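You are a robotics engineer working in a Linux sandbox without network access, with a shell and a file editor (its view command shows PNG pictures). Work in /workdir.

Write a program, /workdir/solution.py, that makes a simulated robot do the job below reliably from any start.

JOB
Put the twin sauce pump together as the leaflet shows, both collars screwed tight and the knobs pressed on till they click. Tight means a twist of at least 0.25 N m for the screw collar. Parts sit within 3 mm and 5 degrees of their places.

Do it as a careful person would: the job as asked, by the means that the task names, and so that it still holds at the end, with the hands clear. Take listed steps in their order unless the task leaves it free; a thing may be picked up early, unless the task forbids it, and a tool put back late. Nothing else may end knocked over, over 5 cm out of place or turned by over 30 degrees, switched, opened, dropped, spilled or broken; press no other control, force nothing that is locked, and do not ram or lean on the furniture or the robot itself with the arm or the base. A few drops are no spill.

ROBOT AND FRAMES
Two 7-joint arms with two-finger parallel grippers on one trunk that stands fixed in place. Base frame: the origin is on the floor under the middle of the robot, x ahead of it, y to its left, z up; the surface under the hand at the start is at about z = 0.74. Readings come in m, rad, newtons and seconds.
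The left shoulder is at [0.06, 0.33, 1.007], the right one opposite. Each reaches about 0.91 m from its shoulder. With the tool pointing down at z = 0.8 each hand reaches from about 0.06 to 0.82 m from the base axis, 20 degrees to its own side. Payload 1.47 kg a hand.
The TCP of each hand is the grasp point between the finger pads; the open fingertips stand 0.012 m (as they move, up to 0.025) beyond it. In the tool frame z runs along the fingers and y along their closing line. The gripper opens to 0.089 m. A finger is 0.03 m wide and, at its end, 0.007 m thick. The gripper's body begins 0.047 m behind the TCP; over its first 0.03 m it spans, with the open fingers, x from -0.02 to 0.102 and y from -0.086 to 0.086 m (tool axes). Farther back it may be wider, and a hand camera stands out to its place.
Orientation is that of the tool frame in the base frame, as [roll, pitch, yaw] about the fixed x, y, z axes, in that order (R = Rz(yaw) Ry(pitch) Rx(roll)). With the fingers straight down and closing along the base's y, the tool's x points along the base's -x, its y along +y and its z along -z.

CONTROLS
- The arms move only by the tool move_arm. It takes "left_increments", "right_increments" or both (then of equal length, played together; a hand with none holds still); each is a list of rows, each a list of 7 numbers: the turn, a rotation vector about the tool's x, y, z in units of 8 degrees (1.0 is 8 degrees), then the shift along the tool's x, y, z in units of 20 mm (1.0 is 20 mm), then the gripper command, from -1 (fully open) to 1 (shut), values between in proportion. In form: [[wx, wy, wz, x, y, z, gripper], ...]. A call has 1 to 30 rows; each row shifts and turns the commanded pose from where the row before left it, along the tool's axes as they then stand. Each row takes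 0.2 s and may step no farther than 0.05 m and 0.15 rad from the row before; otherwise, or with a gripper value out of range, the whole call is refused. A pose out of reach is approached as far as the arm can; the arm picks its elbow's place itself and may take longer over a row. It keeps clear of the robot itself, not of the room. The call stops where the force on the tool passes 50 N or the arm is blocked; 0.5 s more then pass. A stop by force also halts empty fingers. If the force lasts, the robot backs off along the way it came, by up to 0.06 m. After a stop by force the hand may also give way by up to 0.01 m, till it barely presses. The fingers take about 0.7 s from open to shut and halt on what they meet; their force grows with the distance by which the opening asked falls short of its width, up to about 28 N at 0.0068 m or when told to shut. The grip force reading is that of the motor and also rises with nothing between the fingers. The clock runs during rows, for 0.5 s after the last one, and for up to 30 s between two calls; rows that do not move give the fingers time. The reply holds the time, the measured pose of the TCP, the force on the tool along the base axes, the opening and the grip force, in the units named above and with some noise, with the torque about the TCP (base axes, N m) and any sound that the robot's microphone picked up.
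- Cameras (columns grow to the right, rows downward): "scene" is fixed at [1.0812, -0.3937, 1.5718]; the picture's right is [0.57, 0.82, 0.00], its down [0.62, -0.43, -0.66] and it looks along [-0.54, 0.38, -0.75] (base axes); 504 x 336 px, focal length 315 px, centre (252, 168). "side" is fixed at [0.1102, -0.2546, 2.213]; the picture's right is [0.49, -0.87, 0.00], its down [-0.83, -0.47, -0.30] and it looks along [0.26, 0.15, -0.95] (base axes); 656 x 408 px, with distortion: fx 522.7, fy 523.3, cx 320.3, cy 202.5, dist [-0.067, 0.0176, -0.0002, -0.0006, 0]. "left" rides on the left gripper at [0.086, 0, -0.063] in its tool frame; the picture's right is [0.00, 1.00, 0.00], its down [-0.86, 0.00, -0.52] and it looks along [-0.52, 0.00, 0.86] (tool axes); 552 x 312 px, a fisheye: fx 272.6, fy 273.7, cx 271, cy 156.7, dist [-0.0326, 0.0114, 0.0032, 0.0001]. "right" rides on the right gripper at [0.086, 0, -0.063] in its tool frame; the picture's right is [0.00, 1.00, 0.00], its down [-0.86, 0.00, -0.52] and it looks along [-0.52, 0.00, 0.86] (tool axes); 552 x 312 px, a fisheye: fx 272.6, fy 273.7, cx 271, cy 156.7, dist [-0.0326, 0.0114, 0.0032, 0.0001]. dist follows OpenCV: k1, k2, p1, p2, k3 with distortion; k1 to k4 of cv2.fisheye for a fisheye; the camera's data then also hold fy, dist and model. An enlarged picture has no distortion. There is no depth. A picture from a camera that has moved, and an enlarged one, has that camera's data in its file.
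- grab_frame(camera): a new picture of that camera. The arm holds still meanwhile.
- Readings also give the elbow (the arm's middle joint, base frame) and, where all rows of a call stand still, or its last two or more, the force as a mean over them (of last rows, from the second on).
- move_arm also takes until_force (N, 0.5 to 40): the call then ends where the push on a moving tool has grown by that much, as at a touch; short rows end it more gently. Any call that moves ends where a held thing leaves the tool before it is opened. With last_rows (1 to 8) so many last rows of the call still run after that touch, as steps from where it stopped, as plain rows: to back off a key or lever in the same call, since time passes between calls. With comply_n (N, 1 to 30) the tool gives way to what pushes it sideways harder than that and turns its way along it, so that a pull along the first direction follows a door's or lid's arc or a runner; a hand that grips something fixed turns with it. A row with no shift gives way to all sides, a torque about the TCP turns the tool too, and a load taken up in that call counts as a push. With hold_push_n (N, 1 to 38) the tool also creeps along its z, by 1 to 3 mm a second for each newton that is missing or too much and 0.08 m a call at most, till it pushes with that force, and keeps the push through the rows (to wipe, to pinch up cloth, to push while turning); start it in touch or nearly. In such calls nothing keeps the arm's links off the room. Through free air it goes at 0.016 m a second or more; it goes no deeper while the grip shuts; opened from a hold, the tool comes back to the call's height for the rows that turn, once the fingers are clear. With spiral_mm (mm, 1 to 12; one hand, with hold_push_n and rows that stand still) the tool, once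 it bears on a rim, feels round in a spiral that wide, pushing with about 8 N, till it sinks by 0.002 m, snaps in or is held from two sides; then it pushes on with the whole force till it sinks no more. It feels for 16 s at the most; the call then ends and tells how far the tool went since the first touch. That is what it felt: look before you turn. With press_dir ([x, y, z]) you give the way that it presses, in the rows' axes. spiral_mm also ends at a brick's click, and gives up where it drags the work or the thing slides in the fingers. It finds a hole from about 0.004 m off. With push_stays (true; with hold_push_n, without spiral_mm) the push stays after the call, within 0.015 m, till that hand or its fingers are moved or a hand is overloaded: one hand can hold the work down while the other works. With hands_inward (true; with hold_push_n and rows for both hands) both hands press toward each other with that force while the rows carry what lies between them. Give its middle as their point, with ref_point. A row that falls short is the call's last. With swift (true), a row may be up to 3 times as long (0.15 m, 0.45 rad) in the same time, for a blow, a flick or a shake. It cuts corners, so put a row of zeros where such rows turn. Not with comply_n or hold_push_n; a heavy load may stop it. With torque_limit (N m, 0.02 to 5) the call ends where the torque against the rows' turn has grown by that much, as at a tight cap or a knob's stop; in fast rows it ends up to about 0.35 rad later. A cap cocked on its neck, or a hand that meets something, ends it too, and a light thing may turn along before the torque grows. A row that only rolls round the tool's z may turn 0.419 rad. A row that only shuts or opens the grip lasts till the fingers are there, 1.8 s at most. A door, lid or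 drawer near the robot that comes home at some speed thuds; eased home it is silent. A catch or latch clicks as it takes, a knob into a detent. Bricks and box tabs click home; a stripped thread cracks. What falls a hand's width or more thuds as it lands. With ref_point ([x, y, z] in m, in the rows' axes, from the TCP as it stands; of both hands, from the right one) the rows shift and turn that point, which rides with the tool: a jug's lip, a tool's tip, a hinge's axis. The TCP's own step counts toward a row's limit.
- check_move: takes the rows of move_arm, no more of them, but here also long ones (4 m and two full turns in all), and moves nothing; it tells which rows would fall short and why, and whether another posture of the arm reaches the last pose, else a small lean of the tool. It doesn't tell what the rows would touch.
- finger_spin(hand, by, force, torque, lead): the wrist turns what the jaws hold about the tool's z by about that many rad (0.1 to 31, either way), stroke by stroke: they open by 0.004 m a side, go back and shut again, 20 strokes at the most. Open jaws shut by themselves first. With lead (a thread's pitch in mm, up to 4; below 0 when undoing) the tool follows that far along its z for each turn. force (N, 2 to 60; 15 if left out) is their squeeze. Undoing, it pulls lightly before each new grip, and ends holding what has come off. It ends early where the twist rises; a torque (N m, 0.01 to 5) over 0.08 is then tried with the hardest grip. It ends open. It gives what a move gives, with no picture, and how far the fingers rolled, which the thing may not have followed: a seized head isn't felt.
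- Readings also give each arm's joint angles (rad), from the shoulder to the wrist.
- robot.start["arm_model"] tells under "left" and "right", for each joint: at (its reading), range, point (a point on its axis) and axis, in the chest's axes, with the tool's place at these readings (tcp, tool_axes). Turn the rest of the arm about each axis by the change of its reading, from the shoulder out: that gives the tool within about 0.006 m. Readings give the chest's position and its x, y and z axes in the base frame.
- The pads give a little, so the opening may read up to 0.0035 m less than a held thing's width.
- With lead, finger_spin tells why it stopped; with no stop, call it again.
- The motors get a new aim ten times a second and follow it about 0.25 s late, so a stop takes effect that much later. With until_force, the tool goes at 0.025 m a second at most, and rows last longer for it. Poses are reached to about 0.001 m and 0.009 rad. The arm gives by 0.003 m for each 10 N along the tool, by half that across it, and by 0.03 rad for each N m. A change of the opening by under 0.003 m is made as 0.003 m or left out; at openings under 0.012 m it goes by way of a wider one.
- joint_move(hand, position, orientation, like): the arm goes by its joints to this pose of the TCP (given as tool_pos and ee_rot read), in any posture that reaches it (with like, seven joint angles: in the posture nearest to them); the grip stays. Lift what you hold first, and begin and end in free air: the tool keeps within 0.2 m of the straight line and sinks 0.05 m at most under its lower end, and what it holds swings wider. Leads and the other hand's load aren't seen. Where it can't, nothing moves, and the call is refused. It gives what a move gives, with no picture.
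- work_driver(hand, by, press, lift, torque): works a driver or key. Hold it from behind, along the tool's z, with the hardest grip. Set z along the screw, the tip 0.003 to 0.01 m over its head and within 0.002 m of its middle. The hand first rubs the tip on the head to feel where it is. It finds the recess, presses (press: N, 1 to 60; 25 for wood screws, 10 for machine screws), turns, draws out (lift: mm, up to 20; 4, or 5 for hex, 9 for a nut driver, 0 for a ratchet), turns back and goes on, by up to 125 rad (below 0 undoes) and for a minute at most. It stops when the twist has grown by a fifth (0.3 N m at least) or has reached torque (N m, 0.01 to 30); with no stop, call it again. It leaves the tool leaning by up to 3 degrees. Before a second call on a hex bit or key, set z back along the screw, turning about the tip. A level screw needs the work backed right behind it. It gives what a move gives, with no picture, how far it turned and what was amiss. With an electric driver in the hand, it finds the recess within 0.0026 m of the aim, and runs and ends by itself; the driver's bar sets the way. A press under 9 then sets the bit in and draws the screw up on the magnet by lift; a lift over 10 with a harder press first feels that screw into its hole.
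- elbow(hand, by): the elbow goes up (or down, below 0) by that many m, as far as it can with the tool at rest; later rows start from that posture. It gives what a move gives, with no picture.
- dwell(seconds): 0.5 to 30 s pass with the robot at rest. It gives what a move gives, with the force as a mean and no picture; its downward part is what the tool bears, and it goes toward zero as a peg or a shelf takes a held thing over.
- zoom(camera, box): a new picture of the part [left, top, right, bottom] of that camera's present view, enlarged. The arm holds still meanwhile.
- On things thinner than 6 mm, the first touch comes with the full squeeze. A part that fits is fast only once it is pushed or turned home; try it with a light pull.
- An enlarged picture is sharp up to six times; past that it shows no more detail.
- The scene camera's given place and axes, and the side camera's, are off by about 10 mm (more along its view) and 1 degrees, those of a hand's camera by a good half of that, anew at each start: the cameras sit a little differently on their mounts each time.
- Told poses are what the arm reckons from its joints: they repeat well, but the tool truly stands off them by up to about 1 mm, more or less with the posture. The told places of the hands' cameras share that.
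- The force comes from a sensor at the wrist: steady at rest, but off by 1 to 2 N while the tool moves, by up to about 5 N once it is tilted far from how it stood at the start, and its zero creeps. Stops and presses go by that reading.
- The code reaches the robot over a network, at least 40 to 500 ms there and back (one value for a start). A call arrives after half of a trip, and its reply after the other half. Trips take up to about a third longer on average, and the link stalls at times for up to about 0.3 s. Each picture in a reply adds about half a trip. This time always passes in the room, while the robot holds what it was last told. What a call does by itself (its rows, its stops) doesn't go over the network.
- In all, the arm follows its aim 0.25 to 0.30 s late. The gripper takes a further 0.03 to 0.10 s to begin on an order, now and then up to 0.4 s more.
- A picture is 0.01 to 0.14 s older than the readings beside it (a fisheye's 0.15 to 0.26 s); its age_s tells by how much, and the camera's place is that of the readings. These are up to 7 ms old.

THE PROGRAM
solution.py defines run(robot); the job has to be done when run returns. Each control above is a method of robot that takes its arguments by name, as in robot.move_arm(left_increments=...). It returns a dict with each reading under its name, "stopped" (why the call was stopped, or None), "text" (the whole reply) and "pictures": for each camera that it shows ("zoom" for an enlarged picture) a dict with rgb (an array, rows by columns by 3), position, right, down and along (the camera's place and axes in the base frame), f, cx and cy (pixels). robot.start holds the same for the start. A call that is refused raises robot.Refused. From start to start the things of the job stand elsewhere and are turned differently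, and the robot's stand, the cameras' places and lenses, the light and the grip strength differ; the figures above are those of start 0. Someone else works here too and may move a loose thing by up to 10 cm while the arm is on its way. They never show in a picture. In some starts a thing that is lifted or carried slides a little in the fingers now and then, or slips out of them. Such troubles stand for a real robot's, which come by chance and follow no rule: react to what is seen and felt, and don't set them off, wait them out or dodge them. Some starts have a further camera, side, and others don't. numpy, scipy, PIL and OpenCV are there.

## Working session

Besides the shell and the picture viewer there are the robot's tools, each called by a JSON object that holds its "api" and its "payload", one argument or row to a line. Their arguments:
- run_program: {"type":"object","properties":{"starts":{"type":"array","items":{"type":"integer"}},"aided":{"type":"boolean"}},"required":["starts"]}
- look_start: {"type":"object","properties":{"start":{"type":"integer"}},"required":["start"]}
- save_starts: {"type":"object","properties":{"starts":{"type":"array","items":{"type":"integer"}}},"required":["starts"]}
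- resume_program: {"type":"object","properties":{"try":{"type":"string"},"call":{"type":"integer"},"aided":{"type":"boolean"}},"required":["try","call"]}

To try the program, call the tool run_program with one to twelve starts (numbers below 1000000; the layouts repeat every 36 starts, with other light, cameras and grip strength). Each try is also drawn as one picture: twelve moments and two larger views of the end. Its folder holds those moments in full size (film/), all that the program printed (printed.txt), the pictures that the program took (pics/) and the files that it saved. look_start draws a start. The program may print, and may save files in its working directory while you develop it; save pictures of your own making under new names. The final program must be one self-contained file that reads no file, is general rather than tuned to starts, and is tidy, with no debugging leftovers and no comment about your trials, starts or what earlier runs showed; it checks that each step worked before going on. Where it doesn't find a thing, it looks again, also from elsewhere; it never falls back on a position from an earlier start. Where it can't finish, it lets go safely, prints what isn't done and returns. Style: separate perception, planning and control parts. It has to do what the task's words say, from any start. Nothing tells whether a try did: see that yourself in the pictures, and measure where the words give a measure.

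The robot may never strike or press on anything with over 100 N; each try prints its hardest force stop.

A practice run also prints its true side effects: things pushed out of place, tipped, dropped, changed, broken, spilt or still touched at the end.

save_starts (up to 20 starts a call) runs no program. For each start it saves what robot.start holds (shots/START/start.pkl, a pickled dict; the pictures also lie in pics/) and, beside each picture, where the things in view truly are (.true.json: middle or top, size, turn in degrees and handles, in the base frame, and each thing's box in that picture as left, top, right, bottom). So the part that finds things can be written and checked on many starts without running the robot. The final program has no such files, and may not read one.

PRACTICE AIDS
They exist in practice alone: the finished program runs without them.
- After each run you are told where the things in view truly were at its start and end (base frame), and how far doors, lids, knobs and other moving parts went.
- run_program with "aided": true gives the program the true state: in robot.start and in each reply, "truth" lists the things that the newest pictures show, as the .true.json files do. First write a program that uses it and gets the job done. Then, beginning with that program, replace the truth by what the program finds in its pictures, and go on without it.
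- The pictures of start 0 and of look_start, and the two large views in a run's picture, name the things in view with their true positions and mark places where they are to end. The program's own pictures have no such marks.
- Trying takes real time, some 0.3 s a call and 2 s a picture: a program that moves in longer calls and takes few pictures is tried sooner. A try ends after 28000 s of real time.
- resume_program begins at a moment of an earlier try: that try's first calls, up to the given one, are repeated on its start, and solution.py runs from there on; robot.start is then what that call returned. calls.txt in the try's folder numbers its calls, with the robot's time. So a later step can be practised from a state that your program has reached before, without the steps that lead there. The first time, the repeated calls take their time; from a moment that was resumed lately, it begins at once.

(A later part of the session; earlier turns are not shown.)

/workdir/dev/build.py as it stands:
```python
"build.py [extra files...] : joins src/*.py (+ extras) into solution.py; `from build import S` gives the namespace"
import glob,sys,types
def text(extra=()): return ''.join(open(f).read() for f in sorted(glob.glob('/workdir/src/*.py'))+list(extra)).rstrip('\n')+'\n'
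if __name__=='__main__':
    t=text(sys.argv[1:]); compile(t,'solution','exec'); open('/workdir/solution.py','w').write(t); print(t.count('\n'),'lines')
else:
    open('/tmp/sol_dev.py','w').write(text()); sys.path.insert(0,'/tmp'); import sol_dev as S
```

```bash
cd /workdir; cat src/m_skills.py src/n_job.py
```

```text
# ======================================================================================
# Control: taking and fitting parts
# ======================================================================================

TOUCH = 4.0
GRIP_PRESS, TIP_PRESS = 20.0, 36.0
CHECK_VIEWS = ((30, 10, 0.24), (130, 10, 0.24), (220, 10, 0.24))
FEELING = np.vstack([(0, 0, 0), 0.9 * MM * ring_round(UP, 4)[[0, 2, 1, 3]] @ turn(UP, 45 * DEG), 1.7 * MM * ring_round(UP, 4)[[0, 2, 1, 3]]])
THREAD_PITCH = 3 * MM
TIGHT, TIGHT_ENOUGH = 0.38, 0.31


class Carrier:
    """One arm's dealings with one part: it takes it, carries it and lets it go."""

    def __init__(self, cell, leg):
        self.cell, self.arm, self.pick, self.place = cell, cell.arms[leg.side], leg.pick, leg.place
        self.hold, self.kind = leg.pick.hold, leg.pick.hold.kind
        self.grasp = np.linalg.inv(self.hold.tool)  # The part's pose in the tool frame.
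        self.steady = False  # Whether a round part hangs in the fingers just as it stood on the table.

    @property
    def part(self):
        return Thing(self.kind, self.arm.pose @ self.grasp)

    def holds(self):
        return self.arm.asked_opening == 0 and abs(self.arm.opening - self.hold.width) < min(3.5 * MM, 0.6 * self.hold.width)

    def expect_held(self):
        if not self.holds():
            raise Trouble(f"the fingers do not hold the {self.kind.name}")

    def take_up(self, thing, least_support):
        """Takes the thing from where it lies, after a last look at it."""
        arm, scene, planned = self.arm, self.cell.scene, thing.pose
        self.cell.travel(arm, self.pick.hover, settle=False)
        arm.set_opening(self.pick.opening)
        expect_free(arm.move(self.pick.ready, 0.015))
        there = scene.confirm(thing, self.cell.close_up(arm, thing.hull), least_support)
        scene.things.remove(thing)
        if not there:
            raise Trouble(f"the {self.kind.name} is not where it was")
        self.pick = self.pick.moved(thing.pose @ np.linalg.inv(planned))
        self.grip()
        self.steady = thing.stands and not self.kind.symmetry and self.hold in fitting_holds(self.kind)
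        expect_free(arm.move(raised(self.pick.hand, self.pick.lift), 0.012))
        self.expect_held()

    def take_over(self, giver):
        """Takes the part that the other hand holds out."""
        giver.measure_grasp()
        self.pick = self.pick.moved(giver.part.pose @ np.linalg.inv(giver.place.part))
        self.cell.travel(self.arm, self.pick.hover, settle=False, alone=False)
        self.arm.set_opening(self.pick.opening)
        giver.expect_held()
        self.grip()

    def grip(self):
        """Goes in and shuts the fingers; comes out again if that fails."""
        try:
            expect_free(self.arm.move(self.pick.ready, 0.015))
            expect_free(self.arm.move(self.pick.hand, until_force=TOUCH))
            self.arm.set_opening(0)
            self.expect_held()
        except Trouble:
            self.let_go(self.pick, WAY_IN)
            raise
        missed = np.linalg.inv(self.arm.pose) @ self.pick.hand  # The pads centre the part only along their closing line.
        self.grasp = nudge(np.r_[missed[:3, 3], rotation_vector(missed[:3, :3])] * (1, 0, 1, 0, 1, 0)) @ self.grasp
        self.arm.load = place_spheres(self.kind.husk, self.grasp)

    def measure_grasp(self):
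        self.expect_held()
        part, hand = self.part, self.arm.pose
        shape = self.kind.standing if self.hold in fitting_holds(self.kind) else self.kind.all_round
        pads = hand @ frame((0, 0, fingertip(self.hold.width) - 6 * MM))
        pose = locate_held(shape, part.pose, pads, self.cell.close_up(self.arm, part.hull), self.steady)
        if pose is None:
            raise Trouble(f"the {self.kind.name} does not lie in the fingers as it should")
        self.grasp = np.linalg.inv(hand) @ pose

    def let_go(self, approach, distance=0.06):
        self.arm.set_opening(approach.opening)
        self.arm.load = NO_LOAD
        expect_free(self.arm.move(frame(distance * approach.way) @ self.arm.aim, 0.012))

    def rise(self):
        """Takes the hand straight up until it is clear to travel."""
        arm, lifts = self.arm, np.arange(0, 0.24, 0.01)
        clear = self.cell.space(arm).hover_clearance(raised(arm.aim, lifts), arm.hand_spheres()) > TRAVEL_MARGIN
        if not clear[0]:
            expect_free(arm.move(raised(arm.aim, lifts[clear.argmax() if clear.any() else -1]), 0.015))

    def set_down(self, approach):
        """Puts the part down by the approach. If it cannot get there, it is lowered where it is."""
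        arm, foot, way = self.arm, self.cell.scene.height, UP
        with contextlib.suppress(Trouble):
            self.rise()
            self.cell.travel(arm, approach.hover)
            self.measure_grasp()
            if approach.lift:
                hand = approach.part @ np.linalg.inv(self.grasp)
                expect_free(arm.move(raised(hand, arm.aim[2, 3] - hand[2, 3])))
                foot, way = Thing(self.kind, approach.part).foot, approach.way
        if self.holds():
            height = self.part.foot - foot
            arm.follow(raised(arm.aim, descent(height, -2.5 * MM, [0]) - height), until_force=TOUCH)
            self.let_go(replace(approach, way=way))

    def give_up(self):
        """Puts back what it holds or, if that was handed over, on a free place. Gives the place where the part was last."""
        if self.holds():
            places = () if self.pick.lift else self.cell.scene.free_places(self.kind, self.arm.pose[:3, 3])
            self.set_down(next(ways_to_set_down(self.cell.space(self.arm), self.hold, places), self.pick))
        last_seen = self.part.middle
        self.withdraw()
        return last_seen

    def withdraw(self):
        """Leaves the hand open and clear of everything."""
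        if self.arm.asked_opening == 0:
            self.arm.set_opening(self.pick.opening)
        self.arm.load = NO_LOAD
        self.rise()


class Shift:
    """Moves one part to a better place on the table, as a plan has it."""
    fastened = False

    def __init__(self, cell, plan, least_support):
        self.scene, self.thing, self.carrier, self.least_support = cell.scene, plan.thing, Carrier(cell, plan.legs[0]), least_support

    def run(self):
        self.carrier.take_up(self.thing, self.least_support)
        self.carrier.set_down(self.carrier.place)
        self.carrier.withdraw()
        self.thing.pose = self.carrier.place.part
        self.scene.things.append(self.thing)

    def abandon(self):
        return self.carrier.give_up()


class Transfer:
    """Brings one part to its seat, as a plan has it."""

    def __init__(self, cell, plan, least_support):
        self.cell, self.scene, self.thing, self.seat, self.kind = cell, cell.scene, plan.thing, plan.seat, plan.thing.kind
        self.carriers = [Carrier(cell, leg) for leg in plan.legs]
        self.carrier, self.fitter = self.carriers[0], self.carriers[-1]
        self.arm, self.place = self.fitter.arm, self.fitter.place
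        self.part_at_release = np.linalg.inv(self.seat.pose) @ self.place.part
        self.least_support, self.fastened, self.checked = least_support, False, False

    def run(self):
        self.measure_seat()
        self.carrier.take_up(self.thing, self.least_support)
        if self.carrier is not self.fitter:
            self.hand_over()
        self.cell.travel(self.arm, self.place.hover)
        self.fit()
        self.fitter.let_go(self.place)
        self.check()

    def measure_seat(self):
        """Measures what the part goes onto, from the very posture in which the part will be brought."""
        self.cell.travel(self.arm, self.place.hover)
        tops = [base.hull[base.hull[:, 2] > base.hull[:, 2].max() - 45 * MM] for base in self.seat.bases]
        picture = self.cell.close_up(self.arm, np.vstack(tops))
        for base in self.seat.bases:
            self.scene.confirm(base, picture, FAINT_SUPPORT)

    def hand_over(self):
        giver = self.carrier
        self.cell.travel(giver.arm, giver.place.hover)
        self.fitter.take_over(giver)
        self.carrier = self.fitter
        giver.let_go(giver.place, STAND_OFF)
        self.cell.park(giver.arm)
        self.fitter.expect_held()

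    def fit(self):
        """Lowers the part into its seat and makes it fast there."""
        goal = self.seat.pose @ self.part_at_release
        sway = (self.seat.bases[-1].position - self.seat.bases[0].position) * (1, 1, 0)
        for _ in range(3):
            self.fitter.measure_grasp()
            if self.insert(goal, sway):
                break
            self.fitter.steady = False
        else:
            raise Trouble(f"the {self.kind.name} does not go home")
        self.fastened = self.kind in FASTENINGS
        if self.fastened:
            FASTENINGS[self.kind](self.arm, self.seat.pose, self.place)

    def insert(self, goal, sway):
        """Lowers the part to the goal, feeling round for the way wherever it catches. If there is none, it comes up again."""
        arm, handling, grasp = self.arm, HANDLING[self.kind], self.fitter.grasp
        narrows = np.array(handling.narrows) - handling.release
        hand = goal @ np.linalg.inv(grasp)
        height = max(handling.entry - handling.release, 0) + 4 * MM
        bottom = -2.5 * MM if np.isclose(narrows, 0).any() else 0.0
        arm.move(raised(hand, arm.aim[2, 3] - hand[2, 3]))
        if arm.move(frame(sway) @ raised(hand, height), until_force=TOUCH)["stopped"]:
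            height = arm.pose[2, 3] - hand[2, 3] + 3 * MM
        lag = 0.7 * ((arm.aim - arm.pose) @ grasp)[:3, 3] * (1, 1, 0)
        for aside in FEELING @ goal[:3, :3].T:
            self.fitter.expect_held()
            heights = descent(height, bottom, narrows)[:, None]
            path = frame(heights * UP + np.clip(heights / 0.05, 0, 1) * sway + lag + aside) @ hand
            if aside.any():
                arm.follow([raised(arm.aim, 3 * MM), path[0]])
            arm.follow(path, until_force=TOUCH)
            height = arm.pose[2, 3] - hand[2, 3] + 3 * MM
            if height < handling.home + 3 * MM:
                self.fitter.expect_held()
                return True
        arm.move(frame(-aside) @ path[0])
        arm.move(raised(hand, self.place.lift), 0.012)
        return False

    def check(self):
        """Looks whether the part sits as it should, and notes where it is."""
        thing, seat, self.checked = self.thing, self.seat, True
        thing.pose, thing.assembled = seat.pose, True
        self.scene.things.append(thing)
        try:
            pose = self.look_into_barrel() if self.kind in (BALL, SPRING) else self.look_at_seat()
        finally:
            self.scene.things.remove(thing)
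        if not sits(self.kind, pose, seat.pose):
            raise Trouble(f"the {self.kind.name} does not sit in its place")
        thing.pose, seat.thing = upright((*pose[:2, 3], seat.pose[2, 3]), yaw_of(pose)), thing
        self.scene.things.append(thing)

    def look_at_seat(self):
        blockers, hull = self.scene.blockers(self.thing), self.thing.hull
        pose = locate_seated(self.kind, self.seat.pose, [self.cell.close_up(self.arm, hull)], blockers)
        self.fitter.rise()
        if not sits(self.kind, pose, self.seat.pose):
            pictures = self.cell.views(self.arm, hull.mean(0), 0.6 * np.ptp(hull, axis=0).max() + 0.01, CHECK_VIEWS)
            pose = locate_seated(self.kind, self.seat.pose, pictures, blockers)
        return pose

    def look_into_barrel(self):
        barrel = self.seat.base.thing
        mouth = barrel.position + BARREL.prisms[0][6] * UP
        self.fitter.rise()
        joints = self.cell.space(self.arm).overhead(mouth, self.arm.joints)
        if joints is None:
            raise Trouble("the camera cannot get over the barrel")
        self.cell.travel(self.arm, joints)
        return self.seat.pose if lies_in_barrel(self.kind, barrel, self.cell.close_up(self.arm, mouth[None], 22 * MM)) else None

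    def abandon(self):
        """After a trouble: frees the hand, and looks whether the part fell into its seat. Gives the place where it was last."""
        if self.fastened:
            return self.carrier.withdraw()
        last_seen = self.carrier.give_up()
        over_seat = np.linalg.norm((last_seen - self.seat.pose[:3, 3])[:2]) < 0.05 and self.thing not in self.scene.things
        if over_seat and self.carrier is self.fitter and not self.checked and self.kind not in FASTENINGS:
            with contextlib.suppress(Trouble):
                self.check()
        return last_seen


def sits(kind, pose, seat):
    return (pose is not None and np.linalg.norm((pose - seat)[:3, 3]) < 3.5 * MM and tilt_of(pose) < 3.5 * DEG
            and (not kind.symmetry or abs(wrap(yaw_of(pose) - yaw_of(seat))) < 4 * DEG))


def descent(top, bottom, narrows):
    """Heights for the rows of a way down; they lie close together where the part may meet something."""
    heights = [top]
    while heights[-1] > bottom:
        careful = any(-2 * MM < heights[-1] - narrow < 5.5 * MM for narrow in narrows)
        heights.append(max(heights[-1] - (1.2 * MM if careful else 4 * MM), bottom))
    return np.array(heights)


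def press(arm, force):
    """Presses straight down, harder step by step, until a click is heard or the force is reached. Tells whether it clicked."""
    start = arm.reading("ft_force")[2]
    for _ in range(int(force / 2)):
        reply = arm.follow(raised(arm.aim, -np.array([1, 2, 3, 3]) * MM))
        print("press", (arm.pose[:3, 3] * 1000).round(1), arm.reading("ft_force").round(1))
        if "snap" in reply["text"] or "click" in reply["text"]:
            return True
        if arm.reading("ft_force")[2] - start > force:
            break
    return False


def snap(arm, seat, approach):
    """Presses the knob on its rod until it clicks: in the grip, and if that is too weak, with the shut fingertips."""
    held = arm.aim
    clicked = press(arm, GRIP_PRESS)
    arm.move(held, 0.004)
    if not clicked:
        arm.set_opening(approach.opening)
        arm.move(raised(held, 0.04))
        arm.set_opening(0)
        tip = transform(frame(rotation=held[:3, :3]), np.array([(-13 * MM * np.sign(np.round(held[2, 0], 1)), 0, fingertip(0))]))[0]
        over_knob = frame(seat[:3, 3] + KNOB.prisms[0][6] * UP - tip, held[:3, :3])
        arm.move(raised(over_knob, 8 * MM))
        arm.move(raised(over_knob, -3 * MM), 0.0015, until_force=TOUCH)
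        clicked = press(arm, TIP_PRESS)
        arm.move(raised(over_knob, 8 * MM), 0.004)
    if not clicked:
        raise Trouble("the knob does not click")


def twist(arm, centre):
    """The counter-clockwise torque on the hand about the vertical through the centre."""
    return (arm.reading("ft_torque") + np.cross(arm.pose[:3, 3] - centre, arm.reading("ft_force")))[2]


def screw(arm, seat, approach):
    """Turns the collar, which rests on its thread, clockwise in strokes until it proves tight in two grips running."""
    centre, start = seat[:3, 3], raised(arm.aim, -0.5 * MM)
    lowest = start[2, 3] - 1.8 * MM

    def turned(angles, pitch=0.0):
        return frame(centre) @ upright(np.outer(-angles / (2 * np.pi) * pitch, UP), -angles) @ frame(-centre) @ start

    total, was_tight, zero = 0.0, False, twist(arm, centre)
    while total < 3.2 * 2 * np.pi:
        pace = 0.09 if total + approach.stroke < 1.9 * 2 * np.pi and not was_tight else 0.05
        reply = arm.follow(turned(np.arange(approach.stroke, 0, -pace)[::-1], THREAD_PITCH), torque_limit=TIGHT)
        angle = wrap(yaw_of(start) - yaw_of(arm.aim))
        tight = "torque" in (reply["stopped"] or "") or twist(arm, centre) - zero > TIGHT_ENOUGH
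        print("stroke", round(angle, 2), tight, round(twist(arm, centre) - zero, 3), arm.reading("ft_force").round(1), (arm.pose[:3, 3] * 1000).round(1), round(arm.opening, 4))
        if tight and was_tight:
            return
        total, was_tight = total + max(angle, 0.3), tight
        arm.set_opening(approach.opening)
        start = raised(start, max(-angle / (2 * np.pi) * THREAD_PITCH, lowest - start[2, 3]))
        expect_free(arm.follow(turned(np.linspace(angle, 0, int(abs(angle) / 0.14) + 2))))
        zero = twist(arm, centre)
        arm.set_opening(0)
    raise Trouble("the collar does not get tight")


FASTENINGS = {COLLAR: screw, KNOB: snap}


# ======================================================================================
# The job
# ======================================================================================

# Yaw, lean and distance of the hand camera.
OVERVIEWS = ((200, 10, 0.5), (100, 0, 0.5), (20, 0, 0.5))
STAND_VIEWS = ((200, 10, 0.42), (270, 0, 0.30), (170, 25, 0.26), (90, -10, 0.26), (20, 0, 0.32))
WIDE_VIEWS = ((-35, 0, 0.48), (40, 0, 0.48), (120, 0, 0.48), (190, 15, 0.48))
NEAR_VIEWS = ((0, 0, 0.36), (80, 0, 0.36), (160, 10, 0.36), (240, 10, 0.36))
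FRONT_VIEWS = ((60, 0, 0.42), (160, 0, 0.42))
CLOSE_STANCES = ((0, -5), (85, -5), (170, 0), (255, 0))
OTHER_VIEWS = ((0, 0, 0.42), (80, 0, 0.42), (160, 10, 0.42), (240, 10, 0.42))
PATIENCE = 12  # Tries in one step; one that finds no part or no way counts as three.


def survey(cell):
    """Calibrates both hand cameras on the stand and finds everything on the table."""
    scene, pictures, stands = cell.scene, [], []
    middle = np.array([*scene.table.mean(0), TABLE_HEIGHT + 0.02])
    for side in ("right", "left"):
        cell.park(cell.arms[side])
    for arm in cell.arms.values():
        wide, stand = [], None
        for stance in OVERVIEWS:
            wide += cell.views(arm, middle - 0.04 * AHEAD, 0.32, [stance])
            stand = find_stand(wide[-1], scene.table) if wide else None
            if stand is not None:
                break
        else:
            raise Trouble("the stand is nowhere to be seen")
        close = cell.views(arm, stand[:3, 3] + 0.02 * UP, 0.15, STAND_VIEWS)
        wide += cell.views(arm, middle + (-0.05, 0.28 * arm.kinematics.outward, 0), 0.34, WIDE_VIEWS)
        wide += cell.views(arm, middle - 0.2 * AHEAD, 0.26, FRONT_VIEWS)
        stands.append(calibrate(arm.camera, stand, close, wide))
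        pictures += wide
    cell.park(arm)
    scene.table, scene.height = find_table(pictures, TABLE_HEIGHT), np.mean(stands, 0)[2, 3]
    scene.things.append(Thing(STAND, upright((*np.mean(stands, 0)[:2, 3], scene.height), yaw_of(stands[0])), assembled=True))
    scene.update(pictures)
    for kind in scene.missing():
        look_again(cell, kind)


def look_again(cell, kind, last_seen=None):
    """Looks for a missing thing of the kind: round the place where it was last seen, then all over the table."""
    scene = cell.scene
    middle = np.array([*scene.table.mean(0), scene.height + 0.02])
    spots = [(middle + (x, y, 0), 0.26, OTHER_VIEWS) for x, y in ((-0.05, 0.3), (-0.17, 0), (-0.05, -0.3))]
    if last_seen is not None:
        place = np.array([*last_seen[:2], scene.height + 0.04])
        spots = [(place, 0.18, NEAR_VIEWS)] + sorted(spots, key=lambda spot: np.linalg.norm(spot[0] - place))
    for target, radius, stances in spots:
        if kind not in scene.missing():
            return
        pictures, known = cell.views(cell.nearer_arm(target), target, radius, stances), scene.all(kind)
        scene.update(pictures)
        for thing in scene.all(kind):
            if thing not in known and kind.bodies:
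                examine(cell, thing)
        for thing in scene.glimpses(kind, pictures)[:2] if kind in scene.missing() and kind.bodies else ():
            if kind in scene.missing():
                scene.things.append(thing)
                examine(cell, thing)


def examine(cell, thing):
    """Looks closely, from several sides, whether a part is there and how it lies."""
    radius = thing.kind.radius + 0.015
    stances = [(yaw, lean, max(0.24, 2.6 * radius)) for yaw, lean in CLOSE_STANCES]
    cell.scene.recognise(thing, cell.views(cell.nearer_arm(thing.middle), thing.middle, radius, stances))


def next_transfer(cell, seats, last_seen):
    """Plans how to fill one of the seats. A part that has fallen or was moved is found again and taken from where it is."""
    scene, kind = cell.scene, seats[0].kind
    least_support = FAINT_SUPPORT if kind in scene.missing() else CLEAR_SUPPORT
    look_again(cell, kind, last_seen)
    things = scene.loose(kind)
    if not things:
        raise Trouble(f"no {kind.name} was found")
    astray = [thing for thing in things if not thing.stands or thing.position[2] > scene.height + 0.03]
    plan = make_plan(scene, cell.spaces, astray[:1] or things, [seat for seat in seats if seat.kind is kind])
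    if plan is None:
        scene.things.remove((astray or things)[0])
        raise Trouble(f"there is no way to bring the {kind.name} to its place")
    return (Transfer if plan.seat else Shift)(cell, plan, least_support)


def fill(cell, seats):
    """Does one step of the leaflet, with new tries after troubles."""
    patience, last_seen = PATIENCE, None
    while empty := [seat for seat in seats if seat.thing is None]:
        if patience <= 0:
            raise Trouble(f"too many tries at the {empty[0].kind.name}")
        transfer = None
        try:
            transfer = next_transfer(cell, empty, last_seen)
            transfer.run()
        except Trouble as trouble:
            print(f"Trouble: {trouble}")
            last_seen = transfer.abandon() if transfer else last_seen
            if transfer and transfer.fastened:
                raise
        patience -= 1 if transfer else 3


def run(robot):
    cell, steps = Cell(robot), leaflet_steps(None)
    try:
        survey(cell)
        steps = leaflet_steps(cell.scene.all(STAND)[0])
        for seats in steps:
            fill(cell, seats)
    except Trouble as trouble:
        print(f"Giving up: {trouble}")
    for arm in list(cell.at_work):
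        with contextlib.suppress(Trouble):
            cell.park(arm)
    left_over = [seat.kind.name for seats in steps for seat in seats if seat.thing is None]
    print(f"Not done, still to be fitted: {', '.join(left_over)}" if left_over else "The pump is put together.")
```

```bash
cd /workdir/dev; cp -r ../src src_026b; python3 build.py log.py; cat inject.py; cat dv.sh; df -h /workdir | tail -1; du -sh /workdir/runs
```

```text
2567 lines


# ---- dev: lets go of chosen parts on purpose, to practise the recovery
_K=int(_os.getcwd().split('start')[-1]); _RNG=np.random.default_rng(_K); _DO=[None]
_SETS=[{TRAY:1,RED_TUB:1,BROWN_TUB:1,LID:2},{BARREL:2,SPRING:2,PLUNGER:1},{PLUNGER:2,COLLAR:2,KNOB:2},{LID:2,SPRING:2,KNOB:2}]
_LEFT=dict(_SETS[_K%4])
_grip=Carrier.grip
def _g(self):
    _grip(self)
    if _LEFT.get(self.kind,0)>0 and self.pick.lift and self.hold in fitting_holds(self.kind) and abs(self.pick.part[2,3]-.74)<.025 and (not self.cell.scene.__dict__.get('dropped') or _RNG.random()<0):
        _LEFT[self.kind]-=1; _DO[0]=(self,'lift' if _RNG.random()<.5 else 'carry'); self.cell.scene.dropped=True
    else: self.cell.scene.dropped=False
Carrier.grip=_g
def _open_in(c,poses):
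    arm=c.arm; rows,aim=arm.rows(poses); g=1-2*(c.hold.width+.012)/FULL_OPENING
    for r in rows[-2:]: r[6]=g
    arm.link.call('move_arm',**{arm.side+'_increments':rows}); arm.aim=arm.pose; arm.set_opening(0); _say('DROP',c.kind.name,_DO[0][1],_mm(c.part.middle-(0,0,.74))); _DO[0]=None
    return {'stopped':'test drop'}
_move=Arm.move
def _m(self,target,step=.02,**k):
    if _DO[0] and _DO[0][1]=='lift':
        n=int(_RNG.uniform(.4,1)*_DO[0][0].pick.lift/.012)+2
        return _open_in(_DO[0][0],raised(self.aim,.012*np.arange(1,n+1)))
    return _move(self,target,step,**k)
Arm.move=_m
_swing=Arm.swing
def _s(self,joints):
    if not(_DO[0] and _DO[0][1]=='carry'): return _swing(self,joints)
    J=np.linspace(self.joints,joints,400); P=self.kinematics.forward(J)[2]; i=int(_RNG.uniform(0,.6)*399)
    s=np.r_[0,np.cumsum(np.maximum(np.linalg.norm(np.diff(P[:,:3,3],axis=0),axis=1)/.03,np.linalg.norm(rotation_vector(P[1:,:3,:3]@P[:-1,:3,:3].transpose(0,2,1)),axis=1)/.11))]
    idx=np.minimum(np.searchsorted(s,s[i]+np.arange(-4,2)),399)
    if idx[0]>0: _swing(self,J[idx[0]])
    return _open_in(_DO[0][0],P[idx[1:]])
Arm.swing=_s
#!/bin/bash
# dv.sh RUN_START [grep pattern] : compact dev log
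cut -c1-190 /workdir/runs/${1/_/_start}/dev.txt | sed 's/, /,/g; s/move_arm //; s/ ([a-z]* hand)//; s/\.0\([],]\)/\1/g; s/-0\([],]\)/0\1/g' | grep -E "${2:-.}"
/dev/vda        252G  6.6G   75G   9% /
5.1G	/workdir/runs
```

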